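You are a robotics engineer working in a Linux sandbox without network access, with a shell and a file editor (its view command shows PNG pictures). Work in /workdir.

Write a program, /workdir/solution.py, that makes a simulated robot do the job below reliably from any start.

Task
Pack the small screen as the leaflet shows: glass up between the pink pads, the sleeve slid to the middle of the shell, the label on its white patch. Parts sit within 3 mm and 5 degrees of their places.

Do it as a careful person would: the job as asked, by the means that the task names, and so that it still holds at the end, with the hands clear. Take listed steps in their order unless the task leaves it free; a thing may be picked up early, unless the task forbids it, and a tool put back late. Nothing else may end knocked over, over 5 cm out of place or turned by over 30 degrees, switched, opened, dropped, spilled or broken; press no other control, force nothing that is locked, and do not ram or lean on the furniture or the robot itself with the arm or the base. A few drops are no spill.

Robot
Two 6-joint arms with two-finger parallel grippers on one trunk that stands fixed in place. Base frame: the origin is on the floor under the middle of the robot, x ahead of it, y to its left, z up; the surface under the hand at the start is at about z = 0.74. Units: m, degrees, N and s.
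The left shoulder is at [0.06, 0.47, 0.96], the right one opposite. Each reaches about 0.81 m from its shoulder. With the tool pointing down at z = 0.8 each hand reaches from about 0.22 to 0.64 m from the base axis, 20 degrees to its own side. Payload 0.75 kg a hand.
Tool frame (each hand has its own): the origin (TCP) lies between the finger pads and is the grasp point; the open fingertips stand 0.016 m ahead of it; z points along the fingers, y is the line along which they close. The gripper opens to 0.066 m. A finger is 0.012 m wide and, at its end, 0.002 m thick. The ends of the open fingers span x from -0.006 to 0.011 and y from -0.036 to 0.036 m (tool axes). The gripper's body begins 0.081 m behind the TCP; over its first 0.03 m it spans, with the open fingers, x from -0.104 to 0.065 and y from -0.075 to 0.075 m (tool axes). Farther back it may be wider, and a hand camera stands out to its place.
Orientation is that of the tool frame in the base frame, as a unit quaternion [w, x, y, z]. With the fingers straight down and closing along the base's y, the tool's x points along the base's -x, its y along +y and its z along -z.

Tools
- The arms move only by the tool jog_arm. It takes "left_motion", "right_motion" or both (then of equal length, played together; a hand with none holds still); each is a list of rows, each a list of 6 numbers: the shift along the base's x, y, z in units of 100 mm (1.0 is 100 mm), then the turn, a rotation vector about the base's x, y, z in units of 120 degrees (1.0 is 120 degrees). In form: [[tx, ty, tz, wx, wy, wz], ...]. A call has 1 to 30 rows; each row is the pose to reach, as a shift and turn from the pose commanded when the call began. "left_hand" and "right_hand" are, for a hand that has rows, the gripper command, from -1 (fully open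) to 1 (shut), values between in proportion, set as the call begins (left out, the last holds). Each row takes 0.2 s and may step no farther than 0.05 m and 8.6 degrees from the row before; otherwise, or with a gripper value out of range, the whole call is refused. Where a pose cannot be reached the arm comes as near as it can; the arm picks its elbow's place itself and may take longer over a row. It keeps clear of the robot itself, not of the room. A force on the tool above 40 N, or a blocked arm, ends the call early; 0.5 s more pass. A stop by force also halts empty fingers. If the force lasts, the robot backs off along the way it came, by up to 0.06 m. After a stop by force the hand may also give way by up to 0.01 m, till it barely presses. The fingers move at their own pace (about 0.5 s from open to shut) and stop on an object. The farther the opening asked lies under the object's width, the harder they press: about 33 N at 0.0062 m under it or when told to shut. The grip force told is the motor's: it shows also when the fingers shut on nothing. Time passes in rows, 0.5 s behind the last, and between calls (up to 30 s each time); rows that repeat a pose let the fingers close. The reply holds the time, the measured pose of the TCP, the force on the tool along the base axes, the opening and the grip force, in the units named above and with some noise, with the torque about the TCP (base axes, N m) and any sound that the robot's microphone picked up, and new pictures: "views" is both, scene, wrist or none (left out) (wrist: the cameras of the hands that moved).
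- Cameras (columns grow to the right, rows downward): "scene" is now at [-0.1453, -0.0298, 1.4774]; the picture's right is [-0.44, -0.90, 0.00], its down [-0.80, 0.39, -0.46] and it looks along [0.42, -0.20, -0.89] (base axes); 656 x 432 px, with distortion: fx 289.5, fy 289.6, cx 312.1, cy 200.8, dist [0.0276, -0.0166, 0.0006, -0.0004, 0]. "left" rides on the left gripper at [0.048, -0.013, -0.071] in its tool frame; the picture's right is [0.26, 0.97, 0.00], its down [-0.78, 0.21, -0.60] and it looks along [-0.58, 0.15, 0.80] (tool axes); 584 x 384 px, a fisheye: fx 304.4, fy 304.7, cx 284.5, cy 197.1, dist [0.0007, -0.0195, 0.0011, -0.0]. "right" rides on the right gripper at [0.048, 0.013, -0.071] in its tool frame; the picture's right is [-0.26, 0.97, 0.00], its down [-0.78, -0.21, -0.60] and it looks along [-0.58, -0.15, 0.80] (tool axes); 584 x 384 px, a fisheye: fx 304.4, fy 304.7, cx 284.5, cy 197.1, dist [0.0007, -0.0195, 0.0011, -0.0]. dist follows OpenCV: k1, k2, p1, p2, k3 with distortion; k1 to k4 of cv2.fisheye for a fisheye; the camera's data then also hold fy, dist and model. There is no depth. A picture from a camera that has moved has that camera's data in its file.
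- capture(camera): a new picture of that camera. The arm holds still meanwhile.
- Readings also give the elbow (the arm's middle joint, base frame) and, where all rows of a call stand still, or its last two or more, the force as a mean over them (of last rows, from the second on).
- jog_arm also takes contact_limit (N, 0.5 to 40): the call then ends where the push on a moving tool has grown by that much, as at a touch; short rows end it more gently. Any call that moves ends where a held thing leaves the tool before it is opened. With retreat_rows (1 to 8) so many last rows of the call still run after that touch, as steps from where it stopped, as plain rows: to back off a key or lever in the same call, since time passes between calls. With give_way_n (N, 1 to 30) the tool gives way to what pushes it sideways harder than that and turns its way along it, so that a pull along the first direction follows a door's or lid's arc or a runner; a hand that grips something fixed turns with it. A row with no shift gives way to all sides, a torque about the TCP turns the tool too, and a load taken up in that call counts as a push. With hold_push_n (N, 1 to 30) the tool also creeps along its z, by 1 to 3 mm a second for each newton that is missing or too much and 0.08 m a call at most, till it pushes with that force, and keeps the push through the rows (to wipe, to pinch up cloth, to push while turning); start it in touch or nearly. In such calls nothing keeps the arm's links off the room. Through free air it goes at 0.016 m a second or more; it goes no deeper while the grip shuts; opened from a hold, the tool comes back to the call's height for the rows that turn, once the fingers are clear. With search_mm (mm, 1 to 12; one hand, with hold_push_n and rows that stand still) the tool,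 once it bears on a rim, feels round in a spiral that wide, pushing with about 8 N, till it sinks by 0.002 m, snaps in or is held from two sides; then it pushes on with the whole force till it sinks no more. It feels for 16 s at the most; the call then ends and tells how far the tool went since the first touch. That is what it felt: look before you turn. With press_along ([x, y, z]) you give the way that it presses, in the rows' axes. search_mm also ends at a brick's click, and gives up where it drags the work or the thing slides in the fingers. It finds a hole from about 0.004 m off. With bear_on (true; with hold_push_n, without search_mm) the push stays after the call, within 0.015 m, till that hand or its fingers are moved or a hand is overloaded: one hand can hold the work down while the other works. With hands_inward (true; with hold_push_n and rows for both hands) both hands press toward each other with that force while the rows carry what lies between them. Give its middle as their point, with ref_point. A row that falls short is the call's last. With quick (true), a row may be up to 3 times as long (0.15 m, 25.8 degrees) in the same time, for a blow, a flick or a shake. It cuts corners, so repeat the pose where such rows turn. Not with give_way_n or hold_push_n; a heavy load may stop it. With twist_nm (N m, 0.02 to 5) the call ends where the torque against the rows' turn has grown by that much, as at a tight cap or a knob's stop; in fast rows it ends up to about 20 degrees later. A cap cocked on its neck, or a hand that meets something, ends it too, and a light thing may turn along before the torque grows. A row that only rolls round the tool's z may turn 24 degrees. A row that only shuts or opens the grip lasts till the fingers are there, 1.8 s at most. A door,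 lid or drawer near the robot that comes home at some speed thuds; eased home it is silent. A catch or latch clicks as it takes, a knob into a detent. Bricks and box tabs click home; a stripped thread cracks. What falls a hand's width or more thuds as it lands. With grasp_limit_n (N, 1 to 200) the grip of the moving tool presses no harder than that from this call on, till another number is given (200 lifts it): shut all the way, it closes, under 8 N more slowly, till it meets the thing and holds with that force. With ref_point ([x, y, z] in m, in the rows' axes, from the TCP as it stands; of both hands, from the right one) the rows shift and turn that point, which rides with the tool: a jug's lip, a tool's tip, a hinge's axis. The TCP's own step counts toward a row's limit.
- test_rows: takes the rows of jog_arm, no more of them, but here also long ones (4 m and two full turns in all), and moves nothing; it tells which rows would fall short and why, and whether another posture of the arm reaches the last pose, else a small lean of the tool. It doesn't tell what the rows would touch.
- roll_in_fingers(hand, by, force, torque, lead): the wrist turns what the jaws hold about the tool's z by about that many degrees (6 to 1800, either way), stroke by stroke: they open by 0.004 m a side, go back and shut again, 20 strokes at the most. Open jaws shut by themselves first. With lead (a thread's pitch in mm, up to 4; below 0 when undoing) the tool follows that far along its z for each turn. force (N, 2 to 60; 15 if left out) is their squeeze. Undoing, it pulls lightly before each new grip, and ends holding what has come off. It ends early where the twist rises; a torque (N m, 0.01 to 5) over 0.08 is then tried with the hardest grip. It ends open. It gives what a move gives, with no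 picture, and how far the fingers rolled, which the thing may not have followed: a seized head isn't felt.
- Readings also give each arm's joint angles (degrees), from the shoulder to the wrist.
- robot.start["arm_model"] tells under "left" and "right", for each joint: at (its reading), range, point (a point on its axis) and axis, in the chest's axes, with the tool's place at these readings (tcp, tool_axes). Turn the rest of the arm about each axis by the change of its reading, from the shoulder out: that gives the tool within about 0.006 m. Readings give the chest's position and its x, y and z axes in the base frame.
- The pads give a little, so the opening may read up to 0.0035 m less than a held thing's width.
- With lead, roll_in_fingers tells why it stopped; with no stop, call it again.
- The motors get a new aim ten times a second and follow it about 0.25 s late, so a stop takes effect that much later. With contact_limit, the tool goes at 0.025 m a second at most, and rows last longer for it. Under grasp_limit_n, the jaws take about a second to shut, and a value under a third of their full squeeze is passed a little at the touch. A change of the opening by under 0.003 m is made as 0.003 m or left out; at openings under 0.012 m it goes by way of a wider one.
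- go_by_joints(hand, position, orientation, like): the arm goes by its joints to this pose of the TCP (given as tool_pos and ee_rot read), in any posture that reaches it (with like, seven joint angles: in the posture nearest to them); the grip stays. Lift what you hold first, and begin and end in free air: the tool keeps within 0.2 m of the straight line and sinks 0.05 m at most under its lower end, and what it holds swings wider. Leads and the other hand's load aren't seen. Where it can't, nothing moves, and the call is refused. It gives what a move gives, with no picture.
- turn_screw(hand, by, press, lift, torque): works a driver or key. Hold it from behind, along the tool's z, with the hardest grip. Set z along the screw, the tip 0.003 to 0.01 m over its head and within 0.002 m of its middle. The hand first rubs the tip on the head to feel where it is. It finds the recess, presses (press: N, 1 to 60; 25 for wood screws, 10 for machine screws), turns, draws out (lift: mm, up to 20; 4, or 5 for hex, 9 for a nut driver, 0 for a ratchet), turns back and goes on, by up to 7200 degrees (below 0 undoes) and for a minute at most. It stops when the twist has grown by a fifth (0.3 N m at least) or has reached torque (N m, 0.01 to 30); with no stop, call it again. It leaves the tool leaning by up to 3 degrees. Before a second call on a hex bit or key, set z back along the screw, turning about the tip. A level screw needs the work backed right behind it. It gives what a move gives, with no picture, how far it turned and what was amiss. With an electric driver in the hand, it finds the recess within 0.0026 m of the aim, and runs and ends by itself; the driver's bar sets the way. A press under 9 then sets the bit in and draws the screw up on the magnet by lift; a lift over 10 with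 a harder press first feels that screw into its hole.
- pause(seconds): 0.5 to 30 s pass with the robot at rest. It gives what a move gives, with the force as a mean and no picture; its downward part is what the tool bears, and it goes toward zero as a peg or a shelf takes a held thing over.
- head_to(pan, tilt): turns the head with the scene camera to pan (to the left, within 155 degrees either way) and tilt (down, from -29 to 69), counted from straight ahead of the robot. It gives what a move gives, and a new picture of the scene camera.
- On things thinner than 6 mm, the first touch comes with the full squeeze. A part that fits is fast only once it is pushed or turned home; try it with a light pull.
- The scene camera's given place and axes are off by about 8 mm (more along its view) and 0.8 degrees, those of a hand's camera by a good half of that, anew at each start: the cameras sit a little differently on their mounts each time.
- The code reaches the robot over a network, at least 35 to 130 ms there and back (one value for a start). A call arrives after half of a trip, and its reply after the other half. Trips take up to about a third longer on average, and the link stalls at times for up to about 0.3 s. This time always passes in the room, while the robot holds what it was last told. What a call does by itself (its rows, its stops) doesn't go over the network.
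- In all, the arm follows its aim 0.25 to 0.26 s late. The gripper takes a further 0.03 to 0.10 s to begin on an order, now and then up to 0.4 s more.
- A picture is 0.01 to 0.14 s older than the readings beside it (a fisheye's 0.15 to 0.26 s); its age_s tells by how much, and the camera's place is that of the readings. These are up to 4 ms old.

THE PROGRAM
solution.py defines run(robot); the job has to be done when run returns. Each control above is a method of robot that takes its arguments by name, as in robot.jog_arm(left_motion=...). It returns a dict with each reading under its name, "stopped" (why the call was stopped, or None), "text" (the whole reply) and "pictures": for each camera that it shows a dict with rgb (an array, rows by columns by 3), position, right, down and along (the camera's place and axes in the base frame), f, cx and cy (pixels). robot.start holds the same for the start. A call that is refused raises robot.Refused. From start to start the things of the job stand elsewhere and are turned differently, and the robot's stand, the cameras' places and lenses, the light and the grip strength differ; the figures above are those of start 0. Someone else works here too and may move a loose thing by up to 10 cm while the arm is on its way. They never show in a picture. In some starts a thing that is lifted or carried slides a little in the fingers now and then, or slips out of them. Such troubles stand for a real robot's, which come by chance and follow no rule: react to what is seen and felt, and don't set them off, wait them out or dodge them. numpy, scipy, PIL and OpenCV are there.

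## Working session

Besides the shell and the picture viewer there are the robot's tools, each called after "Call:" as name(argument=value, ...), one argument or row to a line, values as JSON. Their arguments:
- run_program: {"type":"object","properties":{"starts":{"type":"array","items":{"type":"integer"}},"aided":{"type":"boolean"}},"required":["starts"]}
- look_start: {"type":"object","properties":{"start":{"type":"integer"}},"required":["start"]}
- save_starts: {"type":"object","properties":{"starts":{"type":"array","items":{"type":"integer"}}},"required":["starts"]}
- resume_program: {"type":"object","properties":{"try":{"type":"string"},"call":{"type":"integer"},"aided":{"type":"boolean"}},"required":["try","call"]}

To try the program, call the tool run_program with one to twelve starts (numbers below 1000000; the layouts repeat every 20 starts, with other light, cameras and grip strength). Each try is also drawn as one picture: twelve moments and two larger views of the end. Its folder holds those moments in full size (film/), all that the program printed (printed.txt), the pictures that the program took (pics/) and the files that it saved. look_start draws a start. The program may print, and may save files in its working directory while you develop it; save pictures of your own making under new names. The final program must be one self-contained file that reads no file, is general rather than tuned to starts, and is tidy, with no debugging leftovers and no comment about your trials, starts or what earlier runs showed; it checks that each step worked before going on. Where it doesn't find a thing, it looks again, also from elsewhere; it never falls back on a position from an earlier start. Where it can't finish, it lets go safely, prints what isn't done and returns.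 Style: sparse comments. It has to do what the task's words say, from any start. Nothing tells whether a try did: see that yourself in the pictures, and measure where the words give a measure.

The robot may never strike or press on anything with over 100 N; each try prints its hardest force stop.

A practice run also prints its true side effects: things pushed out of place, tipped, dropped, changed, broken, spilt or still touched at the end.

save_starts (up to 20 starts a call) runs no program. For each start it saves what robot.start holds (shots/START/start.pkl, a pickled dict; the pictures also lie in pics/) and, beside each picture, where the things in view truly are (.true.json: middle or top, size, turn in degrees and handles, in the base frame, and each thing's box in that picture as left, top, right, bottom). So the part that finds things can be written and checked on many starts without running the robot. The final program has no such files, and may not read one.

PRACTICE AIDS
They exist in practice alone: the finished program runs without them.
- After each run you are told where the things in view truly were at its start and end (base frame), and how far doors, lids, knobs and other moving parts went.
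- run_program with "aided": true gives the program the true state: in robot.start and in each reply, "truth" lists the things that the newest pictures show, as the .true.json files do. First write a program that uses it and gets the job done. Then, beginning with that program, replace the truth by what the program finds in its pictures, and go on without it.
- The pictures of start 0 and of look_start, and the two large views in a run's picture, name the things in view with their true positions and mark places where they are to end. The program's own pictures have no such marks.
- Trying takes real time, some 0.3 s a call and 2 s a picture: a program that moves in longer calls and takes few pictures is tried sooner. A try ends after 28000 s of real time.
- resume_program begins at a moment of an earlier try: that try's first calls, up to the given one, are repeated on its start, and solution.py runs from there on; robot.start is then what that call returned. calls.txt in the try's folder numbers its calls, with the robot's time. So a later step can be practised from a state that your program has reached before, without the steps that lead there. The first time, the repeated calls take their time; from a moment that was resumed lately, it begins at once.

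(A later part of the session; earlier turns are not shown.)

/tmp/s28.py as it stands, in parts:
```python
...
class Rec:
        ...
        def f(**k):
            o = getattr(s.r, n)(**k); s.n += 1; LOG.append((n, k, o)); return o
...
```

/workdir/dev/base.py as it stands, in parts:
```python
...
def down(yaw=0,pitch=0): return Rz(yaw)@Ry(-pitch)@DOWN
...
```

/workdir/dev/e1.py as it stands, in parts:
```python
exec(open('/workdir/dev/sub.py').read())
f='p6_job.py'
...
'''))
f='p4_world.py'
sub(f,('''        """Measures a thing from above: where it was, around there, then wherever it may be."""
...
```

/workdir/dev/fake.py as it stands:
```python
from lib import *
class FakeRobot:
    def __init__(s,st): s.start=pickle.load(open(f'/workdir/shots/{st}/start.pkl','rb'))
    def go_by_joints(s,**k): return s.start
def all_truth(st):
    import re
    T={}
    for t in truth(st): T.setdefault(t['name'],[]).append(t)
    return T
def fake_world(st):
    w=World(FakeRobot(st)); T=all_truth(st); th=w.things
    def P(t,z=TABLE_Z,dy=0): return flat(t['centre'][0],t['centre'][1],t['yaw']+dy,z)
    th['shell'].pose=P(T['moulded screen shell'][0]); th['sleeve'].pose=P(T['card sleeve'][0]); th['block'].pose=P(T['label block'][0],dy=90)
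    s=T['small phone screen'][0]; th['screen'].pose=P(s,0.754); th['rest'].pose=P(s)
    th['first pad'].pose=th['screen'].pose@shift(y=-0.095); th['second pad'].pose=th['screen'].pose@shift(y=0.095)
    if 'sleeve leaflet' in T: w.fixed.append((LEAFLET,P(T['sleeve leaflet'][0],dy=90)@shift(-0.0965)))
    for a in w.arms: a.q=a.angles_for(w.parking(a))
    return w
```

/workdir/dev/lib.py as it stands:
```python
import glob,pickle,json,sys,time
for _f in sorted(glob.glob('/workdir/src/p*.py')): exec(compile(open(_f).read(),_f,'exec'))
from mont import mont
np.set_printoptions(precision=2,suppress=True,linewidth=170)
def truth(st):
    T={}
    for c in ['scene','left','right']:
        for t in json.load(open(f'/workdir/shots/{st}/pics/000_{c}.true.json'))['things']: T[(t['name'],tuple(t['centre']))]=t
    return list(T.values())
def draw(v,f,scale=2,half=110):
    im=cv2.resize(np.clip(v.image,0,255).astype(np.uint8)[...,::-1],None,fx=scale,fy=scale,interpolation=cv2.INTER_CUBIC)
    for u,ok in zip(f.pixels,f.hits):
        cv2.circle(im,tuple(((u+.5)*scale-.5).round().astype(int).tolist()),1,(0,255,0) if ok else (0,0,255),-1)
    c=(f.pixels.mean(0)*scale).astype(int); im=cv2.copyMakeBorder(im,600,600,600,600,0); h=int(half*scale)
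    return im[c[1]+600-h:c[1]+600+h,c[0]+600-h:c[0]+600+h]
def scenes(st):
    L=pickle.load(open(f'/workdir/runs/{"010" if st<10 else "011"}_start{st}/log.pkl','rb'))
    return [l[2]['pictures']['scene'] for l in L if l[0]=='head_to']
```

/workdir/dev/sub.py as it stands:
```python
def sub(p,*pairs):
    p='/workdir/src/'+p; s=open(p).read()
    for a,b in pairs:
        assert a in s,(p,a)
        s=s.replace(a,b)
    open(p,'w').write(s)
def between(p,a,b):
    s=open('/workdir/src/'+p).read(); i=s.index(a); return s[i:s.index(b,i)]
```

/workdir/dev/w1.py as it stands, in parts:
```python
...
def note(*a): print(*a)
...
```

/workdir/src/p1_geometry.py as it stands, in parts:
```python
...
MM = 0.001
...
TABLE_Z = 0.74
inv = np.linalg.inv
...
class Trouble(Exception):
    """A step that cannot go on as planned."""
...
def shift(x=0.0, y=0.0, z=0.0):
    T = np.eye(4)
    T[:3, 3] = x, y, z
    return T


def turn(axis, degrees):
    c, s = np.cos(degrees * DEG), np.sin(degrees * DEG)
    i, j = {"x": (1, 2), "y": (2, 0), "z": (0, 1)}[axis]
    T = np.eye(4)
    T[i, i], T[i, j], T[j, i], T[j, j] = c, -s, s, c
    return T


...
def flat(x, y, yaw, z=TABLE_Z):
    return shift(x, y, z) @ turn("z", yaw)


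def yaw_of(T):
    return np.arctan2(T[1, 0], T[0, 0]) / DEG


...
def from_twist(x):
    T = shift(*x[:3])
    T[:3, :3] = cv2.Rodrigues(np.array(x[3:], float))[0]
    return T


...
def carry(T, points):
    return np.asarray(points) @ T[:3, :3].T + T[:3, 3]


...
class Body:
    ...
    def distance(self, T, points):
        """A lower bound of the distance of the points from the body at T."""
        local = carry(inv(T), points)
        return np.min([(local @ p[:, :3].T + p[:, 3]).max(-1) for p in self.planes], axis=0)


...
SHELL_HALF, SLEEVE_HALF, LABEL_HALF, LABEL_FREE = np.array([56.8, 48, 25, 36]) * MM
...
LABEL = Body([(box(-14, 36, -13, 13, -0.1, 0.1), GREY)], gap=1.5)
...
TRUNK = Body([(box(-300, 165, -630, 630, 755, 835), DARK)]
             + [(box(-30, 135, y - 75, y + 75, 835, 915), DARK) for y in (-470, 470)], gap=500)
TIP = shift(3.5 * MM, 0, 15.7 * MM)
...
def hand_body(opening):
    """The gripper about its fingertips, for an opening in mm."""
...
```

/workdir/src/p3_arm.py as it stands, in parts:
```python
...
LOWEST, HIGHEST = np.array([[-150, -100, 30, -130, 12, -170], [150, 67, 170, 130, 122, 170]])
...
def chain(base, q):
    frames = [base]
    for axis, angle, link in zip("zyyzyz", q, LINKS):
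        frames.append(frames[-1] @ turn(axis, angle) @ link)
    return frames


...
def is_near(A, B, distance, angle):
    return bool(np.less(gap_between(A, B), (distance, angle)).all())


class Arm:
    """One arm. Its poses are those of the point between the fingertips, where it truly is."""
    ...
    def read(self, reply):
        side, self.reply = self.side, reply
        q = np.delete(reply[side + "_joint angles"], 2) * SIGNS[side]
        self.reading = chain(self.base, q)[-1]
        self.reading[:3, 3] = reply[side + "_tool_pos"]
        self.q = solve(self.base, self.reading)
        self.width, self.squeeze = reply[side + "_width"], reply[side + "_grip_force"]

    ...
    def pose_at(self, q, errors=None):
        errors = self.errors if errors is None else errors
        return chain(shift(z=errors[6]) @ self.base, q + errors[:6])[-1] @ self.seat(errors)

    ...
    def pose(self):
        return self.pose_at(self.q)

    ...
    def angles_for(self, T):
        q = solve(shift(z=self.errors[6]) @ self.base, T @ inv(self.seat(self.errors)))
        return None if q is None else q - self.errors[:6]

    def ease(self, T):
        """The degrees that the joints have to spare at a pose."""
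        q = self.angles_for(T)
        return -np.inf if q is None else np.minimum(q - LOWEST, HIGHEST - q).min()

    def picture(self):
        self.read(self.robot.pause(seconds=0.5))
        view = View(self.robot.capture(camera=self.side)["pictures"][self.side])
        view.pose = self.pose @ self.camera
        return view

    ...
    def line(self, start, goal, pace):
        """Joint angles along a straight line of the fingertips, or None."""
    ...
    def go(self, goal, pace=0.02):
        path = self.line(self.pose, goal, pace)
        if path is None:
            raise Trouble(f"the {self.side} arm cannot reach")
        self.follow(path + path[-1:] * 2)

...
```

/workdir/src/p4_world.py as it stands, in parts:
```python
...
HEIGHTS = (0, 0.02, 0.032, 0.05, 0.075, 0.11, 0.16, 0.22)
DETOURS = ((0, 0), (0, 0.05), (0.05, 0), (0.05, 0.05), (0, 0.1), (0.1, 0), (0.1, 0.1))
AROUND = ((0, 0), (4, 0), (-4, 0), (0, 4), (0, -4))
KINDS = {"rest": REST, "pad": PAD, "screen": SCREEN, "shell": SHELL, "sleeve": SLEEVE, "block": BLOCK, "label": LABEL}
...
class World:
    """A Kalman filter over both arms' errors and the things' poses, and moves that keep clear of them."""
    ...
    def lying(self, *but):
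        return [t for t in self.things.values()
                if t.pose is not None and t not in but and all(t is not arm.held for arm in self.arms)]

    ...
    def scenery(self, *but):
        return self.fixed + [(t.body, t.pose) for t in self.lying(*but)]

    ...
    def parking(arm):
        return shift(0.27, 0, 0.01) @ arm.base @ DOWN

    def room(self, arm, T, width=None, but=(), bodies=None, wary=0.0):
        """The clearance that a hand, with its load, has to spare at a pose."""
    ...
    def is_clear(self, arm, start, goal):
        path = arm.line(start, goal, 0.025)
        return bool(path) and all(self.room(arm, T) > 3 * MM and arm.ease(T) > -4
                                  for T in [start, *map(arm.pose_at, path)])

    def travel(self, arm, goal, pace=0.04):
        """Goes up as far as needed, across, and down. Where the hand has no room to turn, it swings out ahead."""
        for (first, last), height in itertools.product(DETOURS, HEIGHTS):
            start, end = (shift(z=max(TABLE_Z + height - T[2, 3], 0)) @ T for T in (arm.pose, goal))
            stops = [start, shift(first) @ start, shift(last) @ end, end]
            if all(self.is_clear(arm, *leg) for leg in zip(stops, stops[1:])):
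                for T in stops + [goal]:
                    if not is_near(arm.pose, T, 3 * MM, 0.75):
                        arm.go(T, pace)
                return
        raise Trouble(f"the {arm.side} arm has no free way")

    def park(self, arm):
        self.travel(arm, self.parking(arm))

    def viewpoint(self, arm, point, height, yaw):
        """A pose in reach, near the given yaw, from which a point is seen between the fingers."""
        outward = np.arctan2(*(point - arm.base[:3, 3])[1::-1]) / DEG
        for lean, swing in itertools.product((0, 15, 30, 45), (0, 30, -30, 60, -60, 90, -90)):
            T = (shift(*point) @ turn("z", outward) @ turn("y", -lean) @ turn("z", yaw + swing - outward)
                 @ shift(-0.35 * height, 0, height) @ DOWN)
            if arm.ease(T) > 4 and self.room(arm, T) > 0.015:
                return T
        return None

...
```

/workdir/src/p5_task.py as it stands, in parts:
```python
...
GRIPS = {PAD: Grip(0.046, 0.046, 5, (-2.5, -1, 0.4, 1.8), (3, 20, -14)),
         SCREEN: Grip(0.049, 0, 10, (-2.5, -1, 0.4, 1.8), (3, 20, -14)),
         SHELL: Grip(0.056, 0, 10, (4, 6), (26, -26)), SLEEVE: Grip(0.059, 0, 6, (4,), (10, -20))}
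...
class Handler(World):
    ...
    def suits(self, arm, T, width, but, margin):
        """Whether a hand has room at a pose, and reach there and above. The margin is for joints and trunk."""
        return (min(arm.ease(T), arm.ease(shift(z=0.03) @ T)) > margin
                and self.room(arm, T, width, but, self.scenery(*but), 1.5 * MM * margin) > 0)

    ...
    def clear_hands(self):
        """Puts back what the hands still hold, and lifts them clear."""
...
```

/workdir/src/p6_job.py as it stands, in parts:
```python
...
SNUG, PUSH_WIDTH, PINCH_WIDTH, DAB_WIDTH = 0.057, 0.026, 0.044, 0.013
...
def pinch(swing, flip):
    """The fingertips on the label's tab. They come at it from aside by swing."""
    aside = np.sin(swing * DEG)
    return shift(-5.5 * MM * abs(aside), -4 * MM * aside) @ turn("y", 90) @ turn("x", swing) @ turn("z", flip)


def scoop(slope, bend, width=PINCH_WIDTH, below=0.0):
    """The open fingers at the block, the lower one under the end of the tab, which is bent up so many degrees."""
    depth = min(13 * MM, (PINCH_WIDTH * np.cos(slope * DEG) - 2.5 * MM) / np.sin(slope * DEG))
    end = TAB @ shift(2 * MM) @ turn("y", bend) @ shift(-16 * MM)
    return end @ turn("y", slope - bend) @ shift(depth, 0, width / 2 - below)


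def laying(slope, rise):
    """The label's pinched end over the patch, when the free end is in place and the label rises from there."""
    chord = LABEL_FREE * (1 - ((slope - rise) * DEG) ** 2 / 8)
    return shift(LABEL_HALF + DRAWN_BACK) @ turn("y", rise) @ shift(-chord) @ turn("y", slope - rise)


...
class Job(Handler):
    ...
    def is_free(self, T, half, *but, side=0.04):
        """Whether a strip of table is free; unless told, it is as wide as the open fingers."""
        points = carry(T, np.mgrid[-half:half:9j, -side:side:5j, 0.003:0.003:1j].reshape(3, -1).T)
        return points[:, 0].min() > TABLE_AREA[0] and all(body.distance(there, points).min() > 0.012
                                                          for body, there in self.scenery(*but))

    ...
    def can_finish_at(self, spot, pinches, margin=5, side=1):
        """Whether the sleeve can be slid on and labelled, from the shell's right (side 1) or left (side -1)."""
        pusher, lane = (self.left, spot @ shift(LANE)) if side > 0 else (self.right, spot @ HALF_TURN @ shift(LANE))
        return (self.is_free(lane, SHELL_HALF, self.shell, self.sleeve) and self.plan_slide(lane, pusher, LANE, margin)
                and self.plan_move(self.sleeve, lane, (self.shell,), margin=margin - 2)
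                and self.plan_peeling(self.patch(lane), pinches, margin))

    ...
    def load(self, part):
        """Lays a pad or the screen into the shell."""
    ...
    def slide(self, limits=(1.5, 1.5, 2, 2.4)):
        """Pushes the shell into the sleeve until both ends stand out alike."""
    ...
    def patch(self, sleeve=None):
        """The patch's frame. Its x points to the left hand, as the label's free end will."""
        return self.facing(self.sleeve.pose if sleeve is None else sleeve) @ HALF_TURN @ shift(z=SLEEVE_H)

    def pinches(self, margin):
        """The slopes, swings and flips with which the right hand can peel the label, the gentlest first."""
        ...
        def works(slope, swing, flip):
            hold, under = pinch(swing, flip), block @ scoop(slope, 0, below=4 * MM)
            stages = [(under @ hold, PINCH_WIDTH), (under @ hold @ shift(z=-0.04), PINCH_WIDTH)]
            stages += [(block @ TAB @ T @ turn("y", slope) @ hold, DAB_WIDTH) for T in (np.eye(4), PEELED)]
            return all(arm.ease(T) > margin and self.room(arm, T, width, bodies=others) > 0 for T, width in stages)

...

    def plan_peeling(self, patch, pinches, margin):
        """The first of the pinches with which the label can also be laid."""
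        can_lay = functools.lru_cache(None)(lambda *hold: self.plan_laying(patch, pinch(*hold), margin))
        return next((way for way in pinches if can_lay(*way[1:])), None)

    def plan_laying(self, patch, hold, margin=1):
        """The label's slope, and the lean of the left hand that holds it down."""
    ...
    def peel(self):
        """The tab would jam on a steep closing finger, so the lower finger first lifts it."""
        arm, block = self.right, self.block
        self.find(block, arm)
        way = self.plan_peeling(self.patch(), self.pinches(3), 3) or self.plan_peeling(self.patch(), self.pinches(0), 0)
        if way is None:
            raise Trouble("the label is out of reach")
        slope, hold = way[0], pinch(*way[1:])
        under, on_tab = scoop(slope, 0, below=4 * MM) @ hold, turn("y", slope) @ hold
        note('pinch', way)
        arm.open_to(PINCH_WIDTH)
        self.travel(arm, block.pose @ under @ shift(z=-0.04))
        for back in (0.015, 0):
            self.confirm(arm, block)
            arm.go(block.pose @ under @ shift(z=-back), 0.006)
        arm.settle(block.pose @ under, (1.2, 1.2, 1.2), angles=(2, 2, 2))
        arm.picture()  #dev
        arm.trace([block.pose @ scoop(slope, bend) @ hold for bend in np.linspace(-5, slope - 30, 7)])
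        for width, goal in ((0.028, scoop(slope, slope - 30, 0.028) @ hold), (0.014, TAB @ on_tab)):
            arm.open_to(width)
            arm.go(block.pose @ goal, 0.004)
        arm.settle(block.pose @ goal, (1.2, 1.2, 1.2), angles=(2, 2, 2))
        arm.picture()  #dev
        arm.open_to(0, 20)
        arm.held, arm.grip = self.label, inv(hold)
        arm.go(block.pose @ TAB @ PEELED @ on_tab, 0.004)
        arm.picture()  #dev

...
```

```bash
cd /workdir/dev; cat > dry.py <<'EOF'
from fake import *
import lib, traceback, multiprocessing as mp
MSG=[]
lib.note=lambda *a: None; lib.sv=lambda T:''
def sv(T): return '(%.0f %.0f %.0f)' % (*T[:2, 3] * 1000, yaw_of(T))
def setq(s,q,why):
    s.q=np.array(q); T=chain(s.base,s.q)[-1]@TIP; hand=hand_body(round(s.width/MM))
    g=TRUNK.distance(inv(T),np.vstack([hand.points,hand.corners])).min(); e=np.minimum(s.q-LOWEST,HIGHEST-s.q).min()
    if g<0.009 or e<-5: MSG.append('%s %s g%.0f e%.0f'%(s.side[0],[f.name for f in traceback.extract_stack() if f.filename.endswith(('p6_job.py',))][-1:],g*1000,e))
def follow(s,path,**k):
    for q in path[1::3]+path[-1:]: setq(s,q,'')
Arm.follow=follow
Arm.settle=lambda s,goal,*a,**k: setq(s,s.angles_for(goal),'')
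Arm.sink=lambda s,d: None
def sink_to(s,h): T=s.pose; T[2,3]=h; setq(s,s.angles_for(T),'')
Arm.sink_to=sink_to; Arm.press=lambda s,h,b: sink_to(s,h)
Arm.shove=lambda s,way: setq(s,s.angles_for(shift(*way)@s.pose),'')
def open_to(s,w,force=200,lower=0): s.width=w if force>20 or force==20 else GRIPS[s.want.kind].width; s.squeeze=5
Arm.open_to=open_to
class V:
    def flatten(s,*a): return 1
    def share(s,*a): return 1,12
class F:
    def __init__(s,view,body,guess,*a): s.T,s.good,s.quality,s.count=guess,True,1,99
lib.Fit=F; lib.slide_search=lambda v,b,T,*a:T
class Dry(Job):
    def calibrate(s,arm): arm.q=arm.angles_for(s.parking(arm))
    def survey(s,*w):
        if s.ready: raise Trouble('survey')
        s.ready=True
    def look(s,arm,*w): s.last_view=V(); return True
    def check_load(s,arm): pass
    def refine(s,arm,t): pass
    def read_label(s,arm,g): return g
    def clasp(s,arm,thing,*a):
        arm.want=thing
        if s.rng.random()<s.pw and not s.moved and thing.look!='x':
            for _ in range(50):
                a_,r=s.rng.uniform(0,6.3),s.rng.uniform(.04,.1); T=shift(r*np.cos(a_),r*np.sin(a_))@thing.pose
                if thing.pose[2,3]<0.745 and T[0,3]>0.21 and s.is_free(T,SHELL_HALF-0.006,thing,side=0.025): thing.pose=T; s.moved=thing.name+sv(T); raise Trouble('worker')
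        Job.clasp(s,arm,thing,*a)
    def let_go(s,arm,by=2):
        t=arm.held; Job.let_go(s,arm,by); t.pose=t.pose@from_twist(np.r_[s.rng.normal(0,0.001,2),0,0,0,s.rng.normal(0,0.01)])
        if t.thin and t.pose[2,3]<0.746: t.pose=flat(*t.pose[:2,3],yaw_of(t.pose))
    def move(s,t,g): s.moves+=1; Job.move(s,t,g)
def one(seed):
    st=seed%20; rng=np.random.default_rng(seed); MSG.clear(); t0=time.time()
    w0=fake_world(st); w=Dry(FakeRobot(st)); w.rng=rng; w.ready=False; w.moved=''; w.pw=0.2*(seed>=20); w.moves=0
    for a in w.arms: a.read=lambda r:None
    w.fixed=w0.fixed
    for n,t in w0.things.items(): w.things[n].pose=t.pose
    if seed>=20:
        G=shift(*rng.uniform(-.02,.02,2))
        for t in w.lying(): t.pose=G@t.pose
        for t in (w.shell,w.sleeve,w.block):
            for _ in range(50):
                T=shift(*rng.uniform(-.03,.03,2))@t.pose@turn('z',rng.uniform(-12,12) if t is w.block else rng.uniform(-180,180))
                if 0.27<T[0,3]<0.5 and w.is_free(T,0.06,t): t.pose=T; break
    lay=' '.join(t.name[:2]+sv(t.pose) for t in (w.rest,w.shell,w.sleeve,w.block)); tr=[]; ok=True
    steps=[w.get_ready]+[lambda i=i:w.load(w.parts[i]) for i in range(3)]+[w.slide,w.bring_label,w.lay_label,w.smooth,lambda:w.slide((2.2,2.2,2.5)),w.inspect]
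    for i,step in enumerate(steps):
        for k in range(4):
            try:
                w.clear_hands(); step(); break
            except Trouble as e:
                if str(e)!='worker': tr.append('%d:%s@%s'%(i,e,[f.name for f in traceback.extract_tb(e.__traceback__) if f.filename.endswith('p6_job.py')][-1:]))
            except Exception as e: tr.append(traceback.format_exc()[-400:])
        else: ok=False; break
    return '%d %s %.0fs m%d end%s'%(seed,'ok' if ok else 'FAIL',time.time()-t0,w.moves,sv(w.sleeve.pose))+(' '+w.moved+' '+lay+' '+' '.join(dict.fromkeys(tr)) if tr else '')+' '+'; '.join(list(dict.fromkeys(MSG))[:3])
if __name__=='__main__':
    seeds=[int(x) for x in sys.argv[2:]] if sys.argv[1]=='s' else range(int(sys.argv[1]),int(sys.argv[2]))
    with mp.Pool(2) as p:
        for r in p.imap(one,seeds): print(r,flush=True)
EOF
OMP_NUM_THREADS=1 OPENBLAS_NUM_THREADS=1 timeout 560 python dry.py 0 20
```

```text
0 FAIL 9s m3 end(376 -132 -62)  re(410 121 17) sh(388 -142 -178) sl(432 -275 -21) bl(320 -388 20)                     ~~~~^^
  File "/workdir/src/p6_job.py", line 555, in bring_label
    self.peel()
    ~~~~~~~~~^^
  File "/workdir/src/p6_job.py", line 481, in peel
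    arm.picture()  #dev
    ~~~~~~~~~~~^^
  File "/workdir/src/p3_arm.py", line 108, in picture
    self.read(self.robot.pause(seconds=0.5))
              ^^^^^^^^^^^^^^^^
AttributeError: 'FakeRobot' object has no attribute 'pause'
 
1 FAIL 19s m4 end(281 -89 -81)  re(351 116 21) sh(250 -128 9) sl(394 -143 5) bl(464 -360 -2)                     ~~~~^^
  File "/workdir/src/p6_job.py", line 555, in bring_label
    self.peel()
    ~~~~~~~~~^^
  File "/workdir/src/p6_job.py", line 481, in peel
    arm.picture()  #dev
    ~~~~~~~~~~~^^
  File "/workdir/src/p3_arm.py", line 108, in picture
    self.read(self.robot.pause(seconds=0.5))
              ^^^^^^^^^^^^^^^^
AttributeError: 'FakeRobot' object has no attribute 'pause'
 
2 FAIL 8s m3 end(375 -90 -62)  re(427 216 -22) sh(364 -63 -175) sl(430 -239 -26) bl(442 -423 11)                     ~~~~^^
  File "/workdir/src/p6_job.py", line 555, in bring_label
    self.peel()
    ~~~~~~~~~^^
  File "/workdir/src/p6_job.py", line 481, in peel
    arm.picture()  #dev
    ~~~~~~~~~~~^^
  File "/workdir/src/p3_arm.py", line 108, in picture
    self.read(self.robot.pause(seconds=0.5))
              ^^^^^^^^^^^^^^^^
AttributeError: 'FakeRobot' object has no attribute 'pause'
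 
3 FAIL 7s m3 end(378 -89 -61)  re(380 287 -3) sh(489 19 -139) sl(377 -137 142) bl(594 -326 8)                     ~~~~^^
  File "/workdir/src/p6_job.py", line 555, in bring_label
    self.peel()
    ~~~~~~~~~^^
  File "/workdir/src/p6_job.py", line 481, in peel
    arm.picture()  #dev
    ~~~~~~~~~~~^^
  File "/workdir/src/p3_arm.py", line 108, in picture
    self.read(self.robot.pause(seconds=0.5))
              ^^^^^^^^^^^^^^^^
AttributeError: 'FakeRobot' object has no attribute 'pause'
 
4 FAIL 6s m3 end(380 -87 -60)  re(416 162 12) sh(437 -71 -48) sl(284 -120 -118) bl(337 -378 -10)                     ~~~~^^
  File "/workdir/src/p6_job.py", line 555, in bring_label
    self.peel()
    ~~~~~~~~~^^
  File "/workdir/src/p6_job.py", line 481, in peel
    arm.picture()  #dev
    ~~~~~~~~~~~^^
  File "/workdir/src/p3_arm.py", line 108, in picture
    self.read(self.robot.pause(seconds=0.5))
              ^^^^^^^^^^^^^^^^
AttributeError: 'FakeRobot' object has no attribute 'pause'
 
5 FAIL 8s m2 end(378 -86 -61)  re(419 218 -1) sh(440 -28 22) sl(353 -157 -28) bl(423 -408 7)                     ~~~~^^
  File "/workdir/src/p6_job.py", line 555, in bring_label
    self.peel()
    ~~~~~~~~~^^
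  File "/workdir/src/p6_job.py", line 481, in peel
    arm.picture()  #dev
    ~~~~~~~~~~~^^
  File "/workdir/src/p3_arm.py", line 108, in picture
    self.read(self.robot.pause(seconds=0.5))
              ^^^^^^^^^^^^^^^^
AttributeError: 'FakeRobot' object has no attribute 'pause'
 
6 FAIL 7s m2 end(329 -184 -75)  re(349 170 -14) sh(348 -98 144) sl(454 -276 -82) bl(334 -393 1)                     ~~~~^^
  File "/workdir/src/p6_job.py", line 555, in bring_label
    self.peel()
    ~~~~~~~~~^^
  File "/workdir/src/p6_job.py", line 481, in peel
    arm.picture()  #dev
    ~~~~~~~~~~~^^
  File "/workdir/src/p3_arm.py", line 108, in picture
    self.read(self.robot.pause(seconds=0.5))
              ^^^^^^^^^^^^^^^^
AttributeError: 'FakeRobot' object has no attribute 'pause'
 
7 FAIL 8s m2 end(294 -66 -84)  re(381 318 -4) sh(358 54 158) sl(335 -92 146) bl(484 -216 38)                     ~~~~^^
  File "/workdir/src/p6_job.py", line 555, in bring_label
    self.peel()
    ~~~~~~~~~^^
  File "/workdir/src/p6_job.py", line 481, in peel
    arm.picture()  #dev
    ~~~~~~~~~~~^^
  File "/workdir/src/p3_arm.py", line 108, in picture
    self.read(self.robot.pause(seconds=0.5))
              ^^^^^^^^^^^^^^^^
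AttributeError: 'FakeRobot' object has no attribute 'pause'
 
8 FAIL 11s m3 end(382 -49 -58)  re(277 350 27) sh(250 96 -78) sl(352 -92 32) bl(473 -283 5)                     ~~~~^^
  File "/workdir/src/p6_job.py", line 555, in bring_label
    self.peel()
    ~~~~~~~~~^^
  File "/workdir/src/p6_job.py", line 481, in peel
    arm.picture()  #dev
    ~~~~~~~~~~~^^
  File "/workdir/src/p3_arm.py", line 108, in picture
    self.read(self.robot.pause(seconds=0.5))
              ^^^^^^^^^^^^^^^^
AttributeError: 'FakeRobot' object has no attribute 'pause'
 
9 FAIL 8s m2 end(337 -100 -71)  re(581 192 -50) sh(453 -25 -167) sl(325 -160 -142) bl(365 -327 -11)                     ~~~~^^
  File "/workdir/src/p6_job.py", line 555, in bring_label
    self.peel()
    ~~~~~~~~~^^
  File "/workdir/src/p6_job.py", line 481, in peel
    arm.picture()  #dev
    ~~~~~~~~~~~^^
  File "/workdir/src/p3_arm.py", line 108, in picture
    self.read(self.robot.pause(seconds=0.5))
              ^^^^^^^^^^^^^^^^
AttributeError: 'FakeRobot' object has no attribute 'pause'
 
10 FAIL 6s m2 end(375 -128 -62)  re(334 209 3) sh(477 -67 -166) sl(346 -222 70) bl(436 -375 -25)                     ~~~~^^
  File "/workdir/src/p6_job.py", line 555, in bring_label
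    self.peel()
    ~~~~~~~~~^^
  File "/workdir/src/p6_job.py", line 481, in peel
    arm.picture()  #dev
    ~~~~~~~~~~~^^
  File "/workdir/src/p3_arm.py", line 108, in picture
    self.read(self.robot.pause(seconds=0.5))
              ^^^^^^^^^^^^^^^^
AttributeError: 'FakeRobot' object has no attribute 'pause'
 
11 FAIL 18s m4 end(280 -116 -70)  re(347 110 -14) sh(340 -211 -145) sl(480 -356 124) bl(357 -473 -11)                     ~~~~^^
  File "/workdir/src/p6_job.py", line 555, in bring_label
    self.peel()
    ~~~~~~~~~^^
  File "/workdir/src/p6_job.py", line 481, in peel
    arm.picture()  #dev
    ~~~~~~~~~~~^^
  File "/workdir/src/p3_arm.py", line 108, in picture
    self.read(self.robot.pause(seconds=0.5))
              ^^^^^^^^^^^^^^^^
AttributeError: 'FakeRobot' object has no attribute 'pause'
 
12 FAIL 7s m2 end(379 -131 -62)  re(330 221 3) sh(382 -34 167) sl(430 -217 -169) bl(552 -324 -34)                     ~~~~^^
  File "/workdir/src/p6_job.py", line 555, in bring_label
    self.peel()
    ~~~~~~~~~^^
  File "/workdir/src/p6_job.py", line 481, in peel
    arm.picture()  #dev
    ~~~~~~~~~~~^^
  File "/workdir/src/p3_arm.py", line 108, in picture
    self.read(self.robot.pause(seconds=0.5))
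              ^^^^^^^^^^^^^^^^
AttributeError: 'FakeRobot' object has no attribute 'pause'
 
13 FAIL 10s m3 end(376 -127 -62)  re(291 211 14) sh(377 -78 12) sl(341 -240 -62) bl(373 -421 -18)                     ~~~~^^
  File "/workdir/src/p6_job.py", line 555, in bring_label
    self.peel()
    ~~~~~~~~~^^
  File "/workdir/src/p6_job.py", line 481, in peel
    arm.picture()  #dev
    ~~~~~~~~~~~^^
  File "/workdir/src/p3_arm.py", line 108, in picture
    self.read(self.robot.pause(seconds=0.5))
              ^^^^^^^^^^^^^^^^
AttributeError: 'FakeRobot' object has no attribute 'pause'
 
14 FAIL 7s m2 end(448 -97 -66)  re(328 255 6) sh(365 34 177) sl(315 -69 16) bl(522 -251 8)                     ~~~~^^
  File "/workdir/src/p6_job.py", line 555, in bring_label
    self.peel()
    ~~~~~~~~~^^
  File "/workdir/src/p6_job.py", line 481, in peel
    arm.picture()  #dev
    ~~~~~~~~~~~^^
  File "/workdir/src/p3_arm.py", line 108, in picture
    self.read(self.robot.pause(seconds=0.5))
              ^^^^^^^^^^^^^^^^
AttributeError: 'FakeRobot' object has no attribute 'pause'
 
15 FAIL 8s m3 end(326 -181 -77)  re(304 168 3) sh(336 -73 44) sl(323 -203 16) bl(485 -392 8)                     ~~~~^^
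  File "/workdir/src/p6_job.py", line 555, in bring_label
    self.peel()
    ~~~~~~~~~^^
  File "/workdir/src/p6_job.py", line 481, in peel
    arm.picture()  #dev
    ~~~~~~~~~~~^^
  File "/workdir/src/p3_arm.py", line 108, in picture
    self.read(self.robot.pause(seconds=0.5))
              ^^^^^^^^^^^^^^^^
AttributeError: 'FakeRobot' object has no attribute 'pause'
 
16 FAIL 19s m4 end(279 -117 -70)  re(390 221 -5) sh(486 -48 8) sl(358 -89 97) bl(374 -400 -21)                     ~~~~^^
  File "/workdir/src/p6_job.py", line 555, in bring_label
    self.peel()
    ~~~~~~~~~^^
  File "/workdir/src/p6_job.py", line 481, in peel
    arm.picture()  #dev
    ~~~~~~~~~~~^^
  File "/workdir/src/p3_arm.py", line 108, in picture
    self.read(self.robot.pause(seconds=0.5))
              ^^^^^^^^^^^^^^^^
AttributeError: 'FakeRobot' object has no attribute 'pause'
 
17 FAIL 10s m3 end(376 -92 -62)  re(424 225 10) sh(413 -87 123) sl(448 -250 -35) bl(368 -407 -5)                     ~~~~^^
  File "/workdir/src/p6_job.py", line 555, in bring_label
    self.peel()
    ~~~~~~~~~^^
  File "/workdir/src/p6_job.py", line 481, in peel
    arm.picture()  #dev
    ~~~~~~~~~~~^^
  File "/workdir/src/p3_arm.py", line 108, in picture
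    self.read(self.robot.pause(seconds=0.5))
              ^^^^^^^^^^^^^^^^
AttributeError: 'FakeRobot' object has no attribute 'pause'
 
18 FAIL 10s m2 end(378 -87 -61)  re(263 254 4) sh(290 -47 -152) sl(420 -169 -108) bl(344 -315 37)                     ~~~~^^
  File "/workdir/src/p6_job.py", line 555, in bring_label
    self.peel()
    ~~~~~~~~~^^
  File "/workdir/src/p6_job.py", line 481, in peel
    arm.picture()  #dev
    ~~~~~~~~~~~^^
  File "/workdir/src/p3_arm.py", line 108, in picture
    self.read(self.robot.pause(seconds=0.5))
              ^^^^^^^^^^^^^^^^
AttributeError: 'FakeRobot' object has no attribute 'pause'
 
19 FAIL 29s m3 end(281 -51 -80)  re(390 108 2) sh(398 -197 -68) sl(352 -386 76) bl(477 -478 1) 5:the right arm has no free way@['peel'] 
```

```bash
cd /workdir/dev; sed -i 's/1.5 \* MM \* margin) > 0)/margin * MM) > 0)/' ../src/p5_task.py; sed -i 's/^Arm.sink=lambda s,d: None/Arm.sink=lambda s,d: None; Arm.picture=lambda s:None/; s/traceback.format_exc()\[-400:\]/repr(traceback.format_exc()[-150:])/' dry.py; cat > q6.py <<'EOF'
from dry import *
tv=World.travel
def t2(s,arm,goal,pace=0.04):
    try: tv(s,arm,goal,pace)
    except Trouble:
        print(arm.side,arm.q,arm.angles_for(goal),arm.width,s.room(arm,goal))
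        for (first, last), height in itertools.product(DETOURS[:2]+DETOURS[4:5], HEIGHTS[4:]):
            start, end = (shift(z=max(TABLE_Z + height - T[2, 3], 0)) @ T for T in (arm.pose, goal))
            stops = [start, shift(first) @ start, shift(last) @ end, end]
            print(first,last,height,[(lambda p: p and '%.1f/%.0f'%(min(s.room(arm,arm.pose_at(q)) for q in p)*1000,min(arm.ease(arm.pose_at(q)) for q in p)))(arm.line(a,b,.025)) for a,b in zip(stops,stops[1:])])
        sys.exit()
World.travel=t2
print(one(int(sys.argv[1])))
EOF
python q6.py 19
```

```text
right [ -1.19  14.84 109.56   0.    55.61  -1.19] [-26.37  15.77 147.09 114.01  44.01 -54.25] 0.044 0.009865102849535456
0 0 0.075 ['64.3/44', '-18.5/16', '9.9/16']
0 0 0.11 ['64.3/44', '-8.1/23', '9.9/23']
0 0 0.16 ['106.0/52', '-1.8/25', '9.9/25']
0 0 0.22 ['106.0/47', '1.2/30', '9.9/30']
0 0.05 0.075 ['64.3/44', '-13.4/17', '9.8/16']
0 0.05 0.11 ['64.3/44', '-4.4/25', '9.9/23']
0 0.05 0.16 ['106.0/52', '-1.3/24', '9.9/25']
0 0.05 0.22 ['106.0/47', '1.3/26', '9.9/27']
0 0.1 0.075 ['64.3/44', '-7.2/20', '9.6/16']
0 0.1 0.11 ['64.3/44', '-2.1/23', '9.7/23']
0 0.1 0.16 ['106.0/52', '-0.4/22', '9.8/22']
0 0.1 0.22 ['106.0/47', '1.8/24', '9.9/24']
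```

```bash
cd /workdir; cat > /tmp/e.py <<'EOF'
exec(open('/workdir/dev/sub.py').read())
sub('p4_world.py',
('''DETOURS = ((0, 0), (0, 0.05), (0.05, 0), (0.05, 0.05), (0, 0.1), (0.1, 0), (0.1, 0.1))
''','''DETOURS = ((0, 0), (0, 0.05), (0.05, 0), (0.05, 0.1))
'''),
(between('p4_world.py','        """Goes up as far as needed','            if all(self.is_clear'),
'''        """Goes up as far as needed, across, and down. Where the hand has no room to turn, it goes round."""
        detours = [shift(ahead, -inward * np.sign(arm.base[1, 3])) for ahead, inward in DETOURS]
        for first, last, height in itertools.product(detours, detours, HEIGHTS):
            start, end = (shift(z=max(TABLE_Z + height - T[2, 3], 0)) @ T for T in (arm.pose, goal))
            stops = [start, first @ start, last @ end, end]
'''))
EOF
python /tmp/e.py; cd dev; export OMP_NUM_THREADS=1 OPENBLAS_NUM_THREADS=1; timeout 570 python dry.py 0 70
```

```text
0 ok 7s m3 end(354 -113 -63) 
1 ok 7s m2 end(263 -163 -90) 
2 ok 7s m3 end(350 -113 -65) 
3 ok 6s m3 end(353 -111 -64) 
4 ok 7s m3 end(380 -87 -60) 
5 ok 6s m2 end(353 -109 -63) 
6 ok 6s m2 end(329 -184 -75) 
7 ok 7s m2 end(294 -66 -84) 
8 ok 8s m3 end(382 -49 -58) 
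9 ok 6s m2 end(337 -100 -71) 
10 ok 5s m2 end(375 -128 -62) 
11 FAIL 19s m4 end(280 -116 -70)  re(347 110 -14) sh(340 -211 -145) sl(480 -356 124) bl(357 -473 -11) 5:the label is still on its block@['bring_label'] 
12 ok 6s m2 end(355 -133 -64) 
13 ok 6s m3 end(353 -129 -63) 
14 ok 7s m2 end(448 -97 -66) 
15 ok 6s m3 end(326 -181 -77) 
16 ok 7s m2 end(265 -163 -88) 
17 ok 6s m3 end(351 -114 -65) 
18 ok 7s m2 end(353 -110 -64) 
19 ok 6s m2 end(264 -163 -89) 
20 ok 7s m3 end(350 -112 -63) 
21 ok 7s m2 end(333 -179 -75) 
22 ok 7s m4 end(350 -114 -65) 
23 ok 6s m2 end(354 -113 -63) 
24 ok 7s m4 end(339 -58 -71) 
25 ok 8s m4 end(352 -113 -63) 
26 ok 8s m2 end(284 -182 -89) 
27 ok 8s m3 end(354 -110 -63) 
28 ok 8s m4 end(388 -4 -55) 
29 ok 7s m3 end(334 -100 -73) 
30 ok 5s m2 end(376 -130 -63) 
31 ok 15s m3 end(303 -139 -69) 
32 ok 6s m3 end(353 -131 -64) 
33 ok 6s m3 end(352 -133 -64) 
34 ok 7s m4 end(454 -97 -64) 
35 ok 8s m3 end(328 -179 -76) 
36 ok 15s m4 end(381 -67 -59) 
37 ok 6s m3 end(351 -112 -66) r ['peel'] g3 e10; r ['peel'] g-16 e10; r ['peel'] g-16 e9
38 ok 8s m4 end(353 -111 -64) 
39 ok 8s m4 end(267 -160 -89) 
40 ok 7s m4 end(354 -113 -62) 
41 ok 8s m4 end(335 -159 -74) 
42 ok 7s m4 end(355 -112 -64) 
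43 ok 6s m3 end(354 -116 -64) 
44 ok 7s m4 end(353 -110 -61) 
45 ok 6s m2 end(351 -111 -65) 
46 ok 7s m5 end(285 -183 -89)  re(365 153 -14) sh(351 -108 -60) sl(455 -272 101) bl(331 -402 0) 4:the sleeve does not come into line@['line_up'] 
47 ok 7s m2 end(341 -81 -71) 
48 ok 7s m4 end(380 -71 -59) 
49 ok 8s m2 end(341 -101 -71) r ['peel'] g-2 e11; r ['peel'] g-5 e10
50 ok 7s m5 end(372 -135 -65) 
51 FAIL 42s m4 end(299 -118 -69)  re(365 102 -14) sh(343 -235 -42) sl(493 -364 -89) bl(392 -501 -5) 5:the right arm has no free way@['peel'] 
52 ok 7s m4 end(350 -134 -64) 
53 ok 8s m3 end(349 -133 -64) 
54 ok 9s m3 end(435 -85 -64) 
55 ok 8s m3 end(334 -160 -74) 
56 ok 7s m2 end(261 -164 -89) 
57 ok 6s m2 end(353 -110 -64) r ['peel'] g-12 e7; r ['peel'] g-11 e7; r ['peel'] g-6 e7
58 ok 7s m3 end(352 -112 -64) 
59 ok 8s m4 end(289 -124 -87) 
60 ok 7s m4 end(356 -111 -63) 
61 ok 8s m4 end(266 -160 -88) 
62 ok 7s m3 end(354 -111 -63) 
63 ok 6s m3 end(380 -92 -60) 
64 ok 6s m2 end(378 -66 -60) 
65 ok 6s m3 end(354 -109 -63) 
66 ok 8s m3 end(333 -159 -74) 
67 ok 8s m3 end(290 -106 -85) 
68 ok 8s m3 end(387 -8 -56) 
69 ok 7s m3 end(336 -101 -73) 
```

```bash
cd /workdir/dev; export OMP_NUM_THREADS=1 OPENBLAS_NUM_THREADS=1; cat > q6.py <<'EOF'
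from dry import *
import dry
tv=World.travel
def t2(s,arm,goal,pace=0.04):
    try: tv(s,arm,goal,pace)
    except Trouble:
        print(arm.side,arm.q,arm.angles_for(goal),arm.width,s.room(arm,goal),sv(goal))
        for first, last, height in itertools.product([np.eye(4)],[shift(a,b) for a,b in DETOURS], HEIGHTS[5::2]):
            start, end = (shift(z=max(TABLE_Z + height - T[2, 3], 0)) @ T for T in (arm.pose, goal))
            stops = [start, first @ start, last @ end, end]
            print(last[:2,3],height,[(lambda p: p and '%.1f/%.0f'%(min(s.room(arm,arm.pose_at(q)) for q in p)*1000,min(arm.ease(arm.pose_at(q)) for q in p)))(arm.line(a,b,.025)) for a,b in zip(stops,stops[1:])])
        sys.exit()
World.travel=t2
fo=Arm.follow
def f2(s,path,**k):
    n=len(MSG); q0=s.q; fo(s,path)
    if len(MSG)>n: print('bad',MSG[n:][:2],q0,path[-1],[f.lineno for f in traceback.extract_stack() if f.filename.endswith('p6_job.py')], len(path))
Arm.follow=f2
sl=Job.see_label
def s2(s,slope):
    right=s.right; patch=s.patch()
    for x, y in ((0, 0.065), (0, -0.065), (0.12, 0), (0.06, 0.08), (0.06, -0.08)):
        there = patch @ shift(x, y, 0.012) @ laying(slope, slope); sh=there@inv(right.grip)
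        if sys.argv[2:]: print(x,y,right.ease(sh), s.room(right, sh, bodies=s.scenery()), s.viewpoint(s.left, carry(there, [LABEL_FREE / 2, 0, 0]), 0.06, yaw_of(patch) + 180) is not None)
    return sl(s,slope)
Job.see_label=s2
print(one(int(sys.argv[1])))
EOF
python q6.py 51; python q6.py 37;  python q6.py 57; python q6.py 11 1 | head -6; grep -n "" ../src/p6_job.py | sed -n 476,491p
```

```text
right [ -6.04   1.79 128.1    0.    50.11  -6.04] [-42.59  10.61 162.42 111.94  49.95 -65.87] 0.044 0.0002970091372634931 (331 -508 101)
[0. 0.] 0.11 ['64.3/38', '-21.1/8', '0.3/8']
[0. 0.] 0.22 ['82.5/49', '-11.2/17', '0.3/17']
[0.   0.05] 0.11 ['64.3/38', '-0.1/2', '0.3/3']
[0.   0.05] 0.22 ['82.5/49', '29.0/13', '0.3/13']
[0.05 0.  ] 0.11 ['64.3/38', '-20.6/16', '0.3/8']
[0.05 0.  ] 0.22 ['82.5/49', '-11.6/23', '0.3/17']
[0.05 0.1 ] 0.11 ['64.3/38', '14.0/-20', '0.3/-19']
[0.05 0.1 ] 0.22 ['82.5/49', '61.4/6', '0.3/7']
bad ["r ['peel'] g3 e10", "r ['peel'] g-16 e10"] [ 47.9  -32.79 148.16 -49.57  61.26 165.61] [  47.9     1.17  160.77  -86.41   41.97 -138.66] [555, 476] 73
label 
label 
37 ok 6s m3 end(351 -112 -66) r ['peel'] g3 e10; r ['peel'] g-16 e10; r ['peel'] g-16 e9
bad ["r ['peel'] g-12 e7", "r ['peel'] g-11 e7"] [ 38.87 -37.38 148.81 -41.55  49.2  163.87] [  38.87   -4.07  163.31 -101.66   30.84 -122.7 ] [555, 476] 69
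label 
label 
57 ok 6s m2 end(353 -110 -64) r ['peel'] g-12 e7; r ['peel'] g-11 e7; r ['peel'] g-6 e7
0 0.065 27.623661016692985 0.01814999999999996 True
0 -0.065 10.38752081805287 -0.010364372034638232 True
0.12 0 13.597209772053205 0.019313274465695127 True
0.06 0.08 26.711676153267867 -0.014513686355648665 False
0.06 -0.08 3.7623355103026057 -0.005489096853078327 True
0 0.065 27.623661016692985 0.01814999999999996 True
476:        self.travel(arm, block.pose @ under @ shift(z=-0.04))
477:        for back in (0.015, 0):
478:            self.confirm(arm, block)
479:            arm.go(block.pose @ under @ shift(z=-back), 0.006)
480:        arm.settle(block.pose @ under, (1.2, 1.2, 1.2), angles=(2, 2, 2))
481:        arm.picture()  #dev
482:        arm.trace([block.pose @ scoop(slope, bend) @ hold for bend in np.linspace(-5, slope - 30, 7)])
483:        for width, goal in ((0.028, scoop(slope, slope - 30, 0.028) @ hold), (0.014, TAB @ on_tab)):
484:            arm.open_to(width)
485:            arm.go(block.pose @ goal, 0.004)
486:        arm.settle(block.pose @ goal, (1.2, 1.2, 1.2), angles=(2, 2, 2))
487:        arm.picture()  #dev
488:        arm.open_to(0, 20)
489:        arm.held, arm.grip = self.label, inv(hold)
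490:        arm.go(block.pose @ TAB @ PEELED @ on_tab, 0.004)
491:        arm.picture()  #dev
```

```bash
cd /workdir; cat > /tmp/e.py <<'EOF'
exec(open('/workdir/dev/sub.py').read())
sub('p4_world.py',
(between('p4_world.py','    def travel(self','    def park(self'),
'''    def route(self, arm, goal):
        """Stops that lead up as far as needed, across, and down; round about, where the hand has no room to turn."""
        detours = [shift(ahead, -inward * np.sign(arm.base[1, 3])) for ahead, inward in DETOURS]
        for first, last, height in itertools.product(detours, detours, HEIGHTS):
            start, end = (shift(z=max(TABLE_Z + height - T[2, 3], 0)) @ T for T in (arm.pose, goal))
            stops = [start, first @ start, last @ end, end]
            if (arm.keeps_posture(arm.pose, start) and arm.keeps_posture(end, goal)
                    and all(self.is_clear(arm, *leg) for leg in zip(stops, stops[1:]))):
                return stops + [goal]
        return None

    def travel(self, arm, goal, pace=0.04):
        stops = self.route(arm, goal)
        if stops is None:
            raise Trouble(f"the {arm.side} arm has no free way")
        for T in stops:
            if not is_near(arm.pose, T, 3 * MM, 0.75):
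                arm.go(T, pace)

'''),
('''    def viewpoint(self, arm, point, height, yaw):''','''    def viewpoint(self, arm, point, height, yaw, bodies=None):'''),
('''self.room(arm, T) > 0.015''','''self.room(arm, T, bodies=bodies) > 0.015'''))
sub('p3_arm.py',
('''    def picture(self):''','''    def keeps_posture(self, A, B):
        """Whether the wrist gets from one pose to the other without swinging round."""
        a, b = self.angles_for(A), self.angles_for(B)
        return a is not None and b is not None and np.abs(a - b).max() < 100

    def picture(self):'''))
sub('p6_job.py',
('''    def plan_peeling(self, patch, pinches, margin):
        """The first of the pinches with which the label can also be laid."""
        can_lay = functools.lru_cache(None)(lambda *hold: self.plan_laying(patch, pinch(*hold), margin))
        return next((way for way in pinches if can_lay(*way[1:])), None)
''','''    def peelings(self, patch, pinches, margin):
        """Those of the pinches with which the label can also be laid."""
        can_lay = functools.lru_cache(None)(lambda *hold: self.plan_laying(patch, pinch(*hold), margin))
        return (way for way in pinches if can_lay(*way[1:]))
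'''),
('''and self.plan_peeling(self.patch(lane), pinches, margin))''','''and any(self.peelings(self.patch(lane), pinches, margin)))'''),
('''        way = self.plan_peeling(self.patch(), self.pinches(3), 3) or self.plan_peeling(self.patch(), self.pinches(0), 0)
        if way is None:
            raise Trouble("the label is out of reach")
        slope, hold = way[0], pinch(*way[1:])
        under, on_tab = scoop(slope, 0, below=4 * MM) @ hold, turn("y", slope) @ hold
        note('pinch', way)
        arm.open_to(PINCH_WIDTH)
''','''        arm.open_to(PINCH_WIDTH)
        ways = (way for margin in (3, 0) for way in self.peelings(self.patch(), self.pinches(margin), margin))
        for slope, *way in ways:
            hold = pinch(*way)
            under, on_tab = scoop(slope, 0, below=4 * MM) @ hold, turn("y", slope) @ hold
            if self.route(arm, block.pose @ under @ shift(z=-0.04)):
                break
        else:
            raise Trouble("the label is out of reach")
        note('pinch', slope, way)
'''),
('''            return all(arm.ease(T) > margin and self.room(arm, T, width, bodies=others) > 0 for T, width in stages)''',
'''            return all(arm.ease(T) > margin and self.room(arm, T, width, bodies=others) > margin * MM
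                       and arm.keeps_posture(T, stages[0][0]) for T, width in stages)'''),
('''        for x, y in ((0, 0.065), (0, -0.065), (0.12, 0), (0.06, 0.08), (0.06, -0.08)):
            there = patch @ shift(x, y, 0.012) @ laying(slope, slope)
            showing = there @ inv(right.grip)
            if right.ease(showing) < 0 or self.room(right, showing, bodies=self.scenery()) < 5 * MM:
                continue
            self.park(left)
            self.travel(right, showing, 0.025)
            T = self.viewpoint(left, carry(there, [LABEL_FREE / 2, 0, 0]), 0.06, yaw_of(patch) + 180)
            if T is None:
                continue
            self.travel(left, T)
''','''        for (rise, distance), (x, y) in itertools.product(((0.012, 0.06), (0.035, 0.06), (0.035, 0.085)), BESIDE):
            there = patch @ shift(x, y, rise) @ laying(slope, slope)
            showing = there @ inv(right.grip)
            bodies = self.scenery() + [(hand_body(0), showing), (LABEL, there)]
            T = self.viewpoint(left, carry(there, [LABEL_FREE / 2, 0, 0]), distance, yaw_of(patch) + 180, bodies)
            if T is None or right.ease(showing) < 0 or self.room(right, showing, bodies=self.scenery()) < 5 * MM:
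                continue
            self.park(left)
            self.travel(right, showing, 0.025)
            self.travel(left, T)
'''),
('''RIM = ''','''BESIDE = ((0, 0.065), (0, -0.065), (0.12, 0), (0.06, 0.08), (0.06, -0.08), (0.12, -0.04), (-0.04, -0.065))
RIM = '''))
EOF
python /tmp/e.py; cd dev; export OMP_NUM_THREADS=1 OPENBLAS_NUM_THREADS=1; sed -i "s/^lib.note=lambda/lib.print=lambda *a:None; lib.note=lambda/" dry.py; timeout 575 python dry.py 0 120 > dry.txt; wc -l dry.txt; awk 'NF>7' dry.txt
```

```text
120 dry.txt
46 ok 9s m5 end(285 -183 -89)  re(365 153 -14) sh(351 -108 -60) sl(455 -272 101) bl(331 -402 0) 4:the sleeve does not come into line@['line_up'] 
71 FAIL 18s m5 end(296 -118 -67) sleeve(487 -458 -125) re(337 111 -14) sh(346 -202 109) sl(476 -383 -125) bl(340 -483 -7) 5:the right arm has no free way@['bring_label'] 
91 FAIL 17s m3 end(282 -98 -70)  re(338 126 -14) sh(350 -207 -24) sl(466 -354 -61) bl(351 -468 -14) 5:the right arm has no free way@['bring_label'] 
103 ok 8s m6 end(356 -114 -61) sleeve(326 -118 -160) re(373 276 -3) sh(462 30 -10) sl(346 -161 -160) bl(587 -337 8) 4:the sleeve does not come into line@['line_up'] 
111 ok 17s m9 end(299 -138 -68) sleeve(252 -105 -68) re(333 97 -14) sh(327 -215 -49) sl(443 -351 -67) bl(328 -504 -15) 4:the sleeve does not come into line@['line_up'] 
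112 ok 8s m7 end(453 -92 -64)  re(315 235 3) sh(385 -49 15) sl(414 -184 105) bl(537 -310 -34) 4:the hands have no room to slide the sleeve@['slide'] 
118 FAIL 9s m2 end(378 -90 -61)  re(280 272 4) sh(294 -47 -141) sl(409 -141 46) bl(357 -275 27) 5:the right arm has no free way@['bring_label'] 
```

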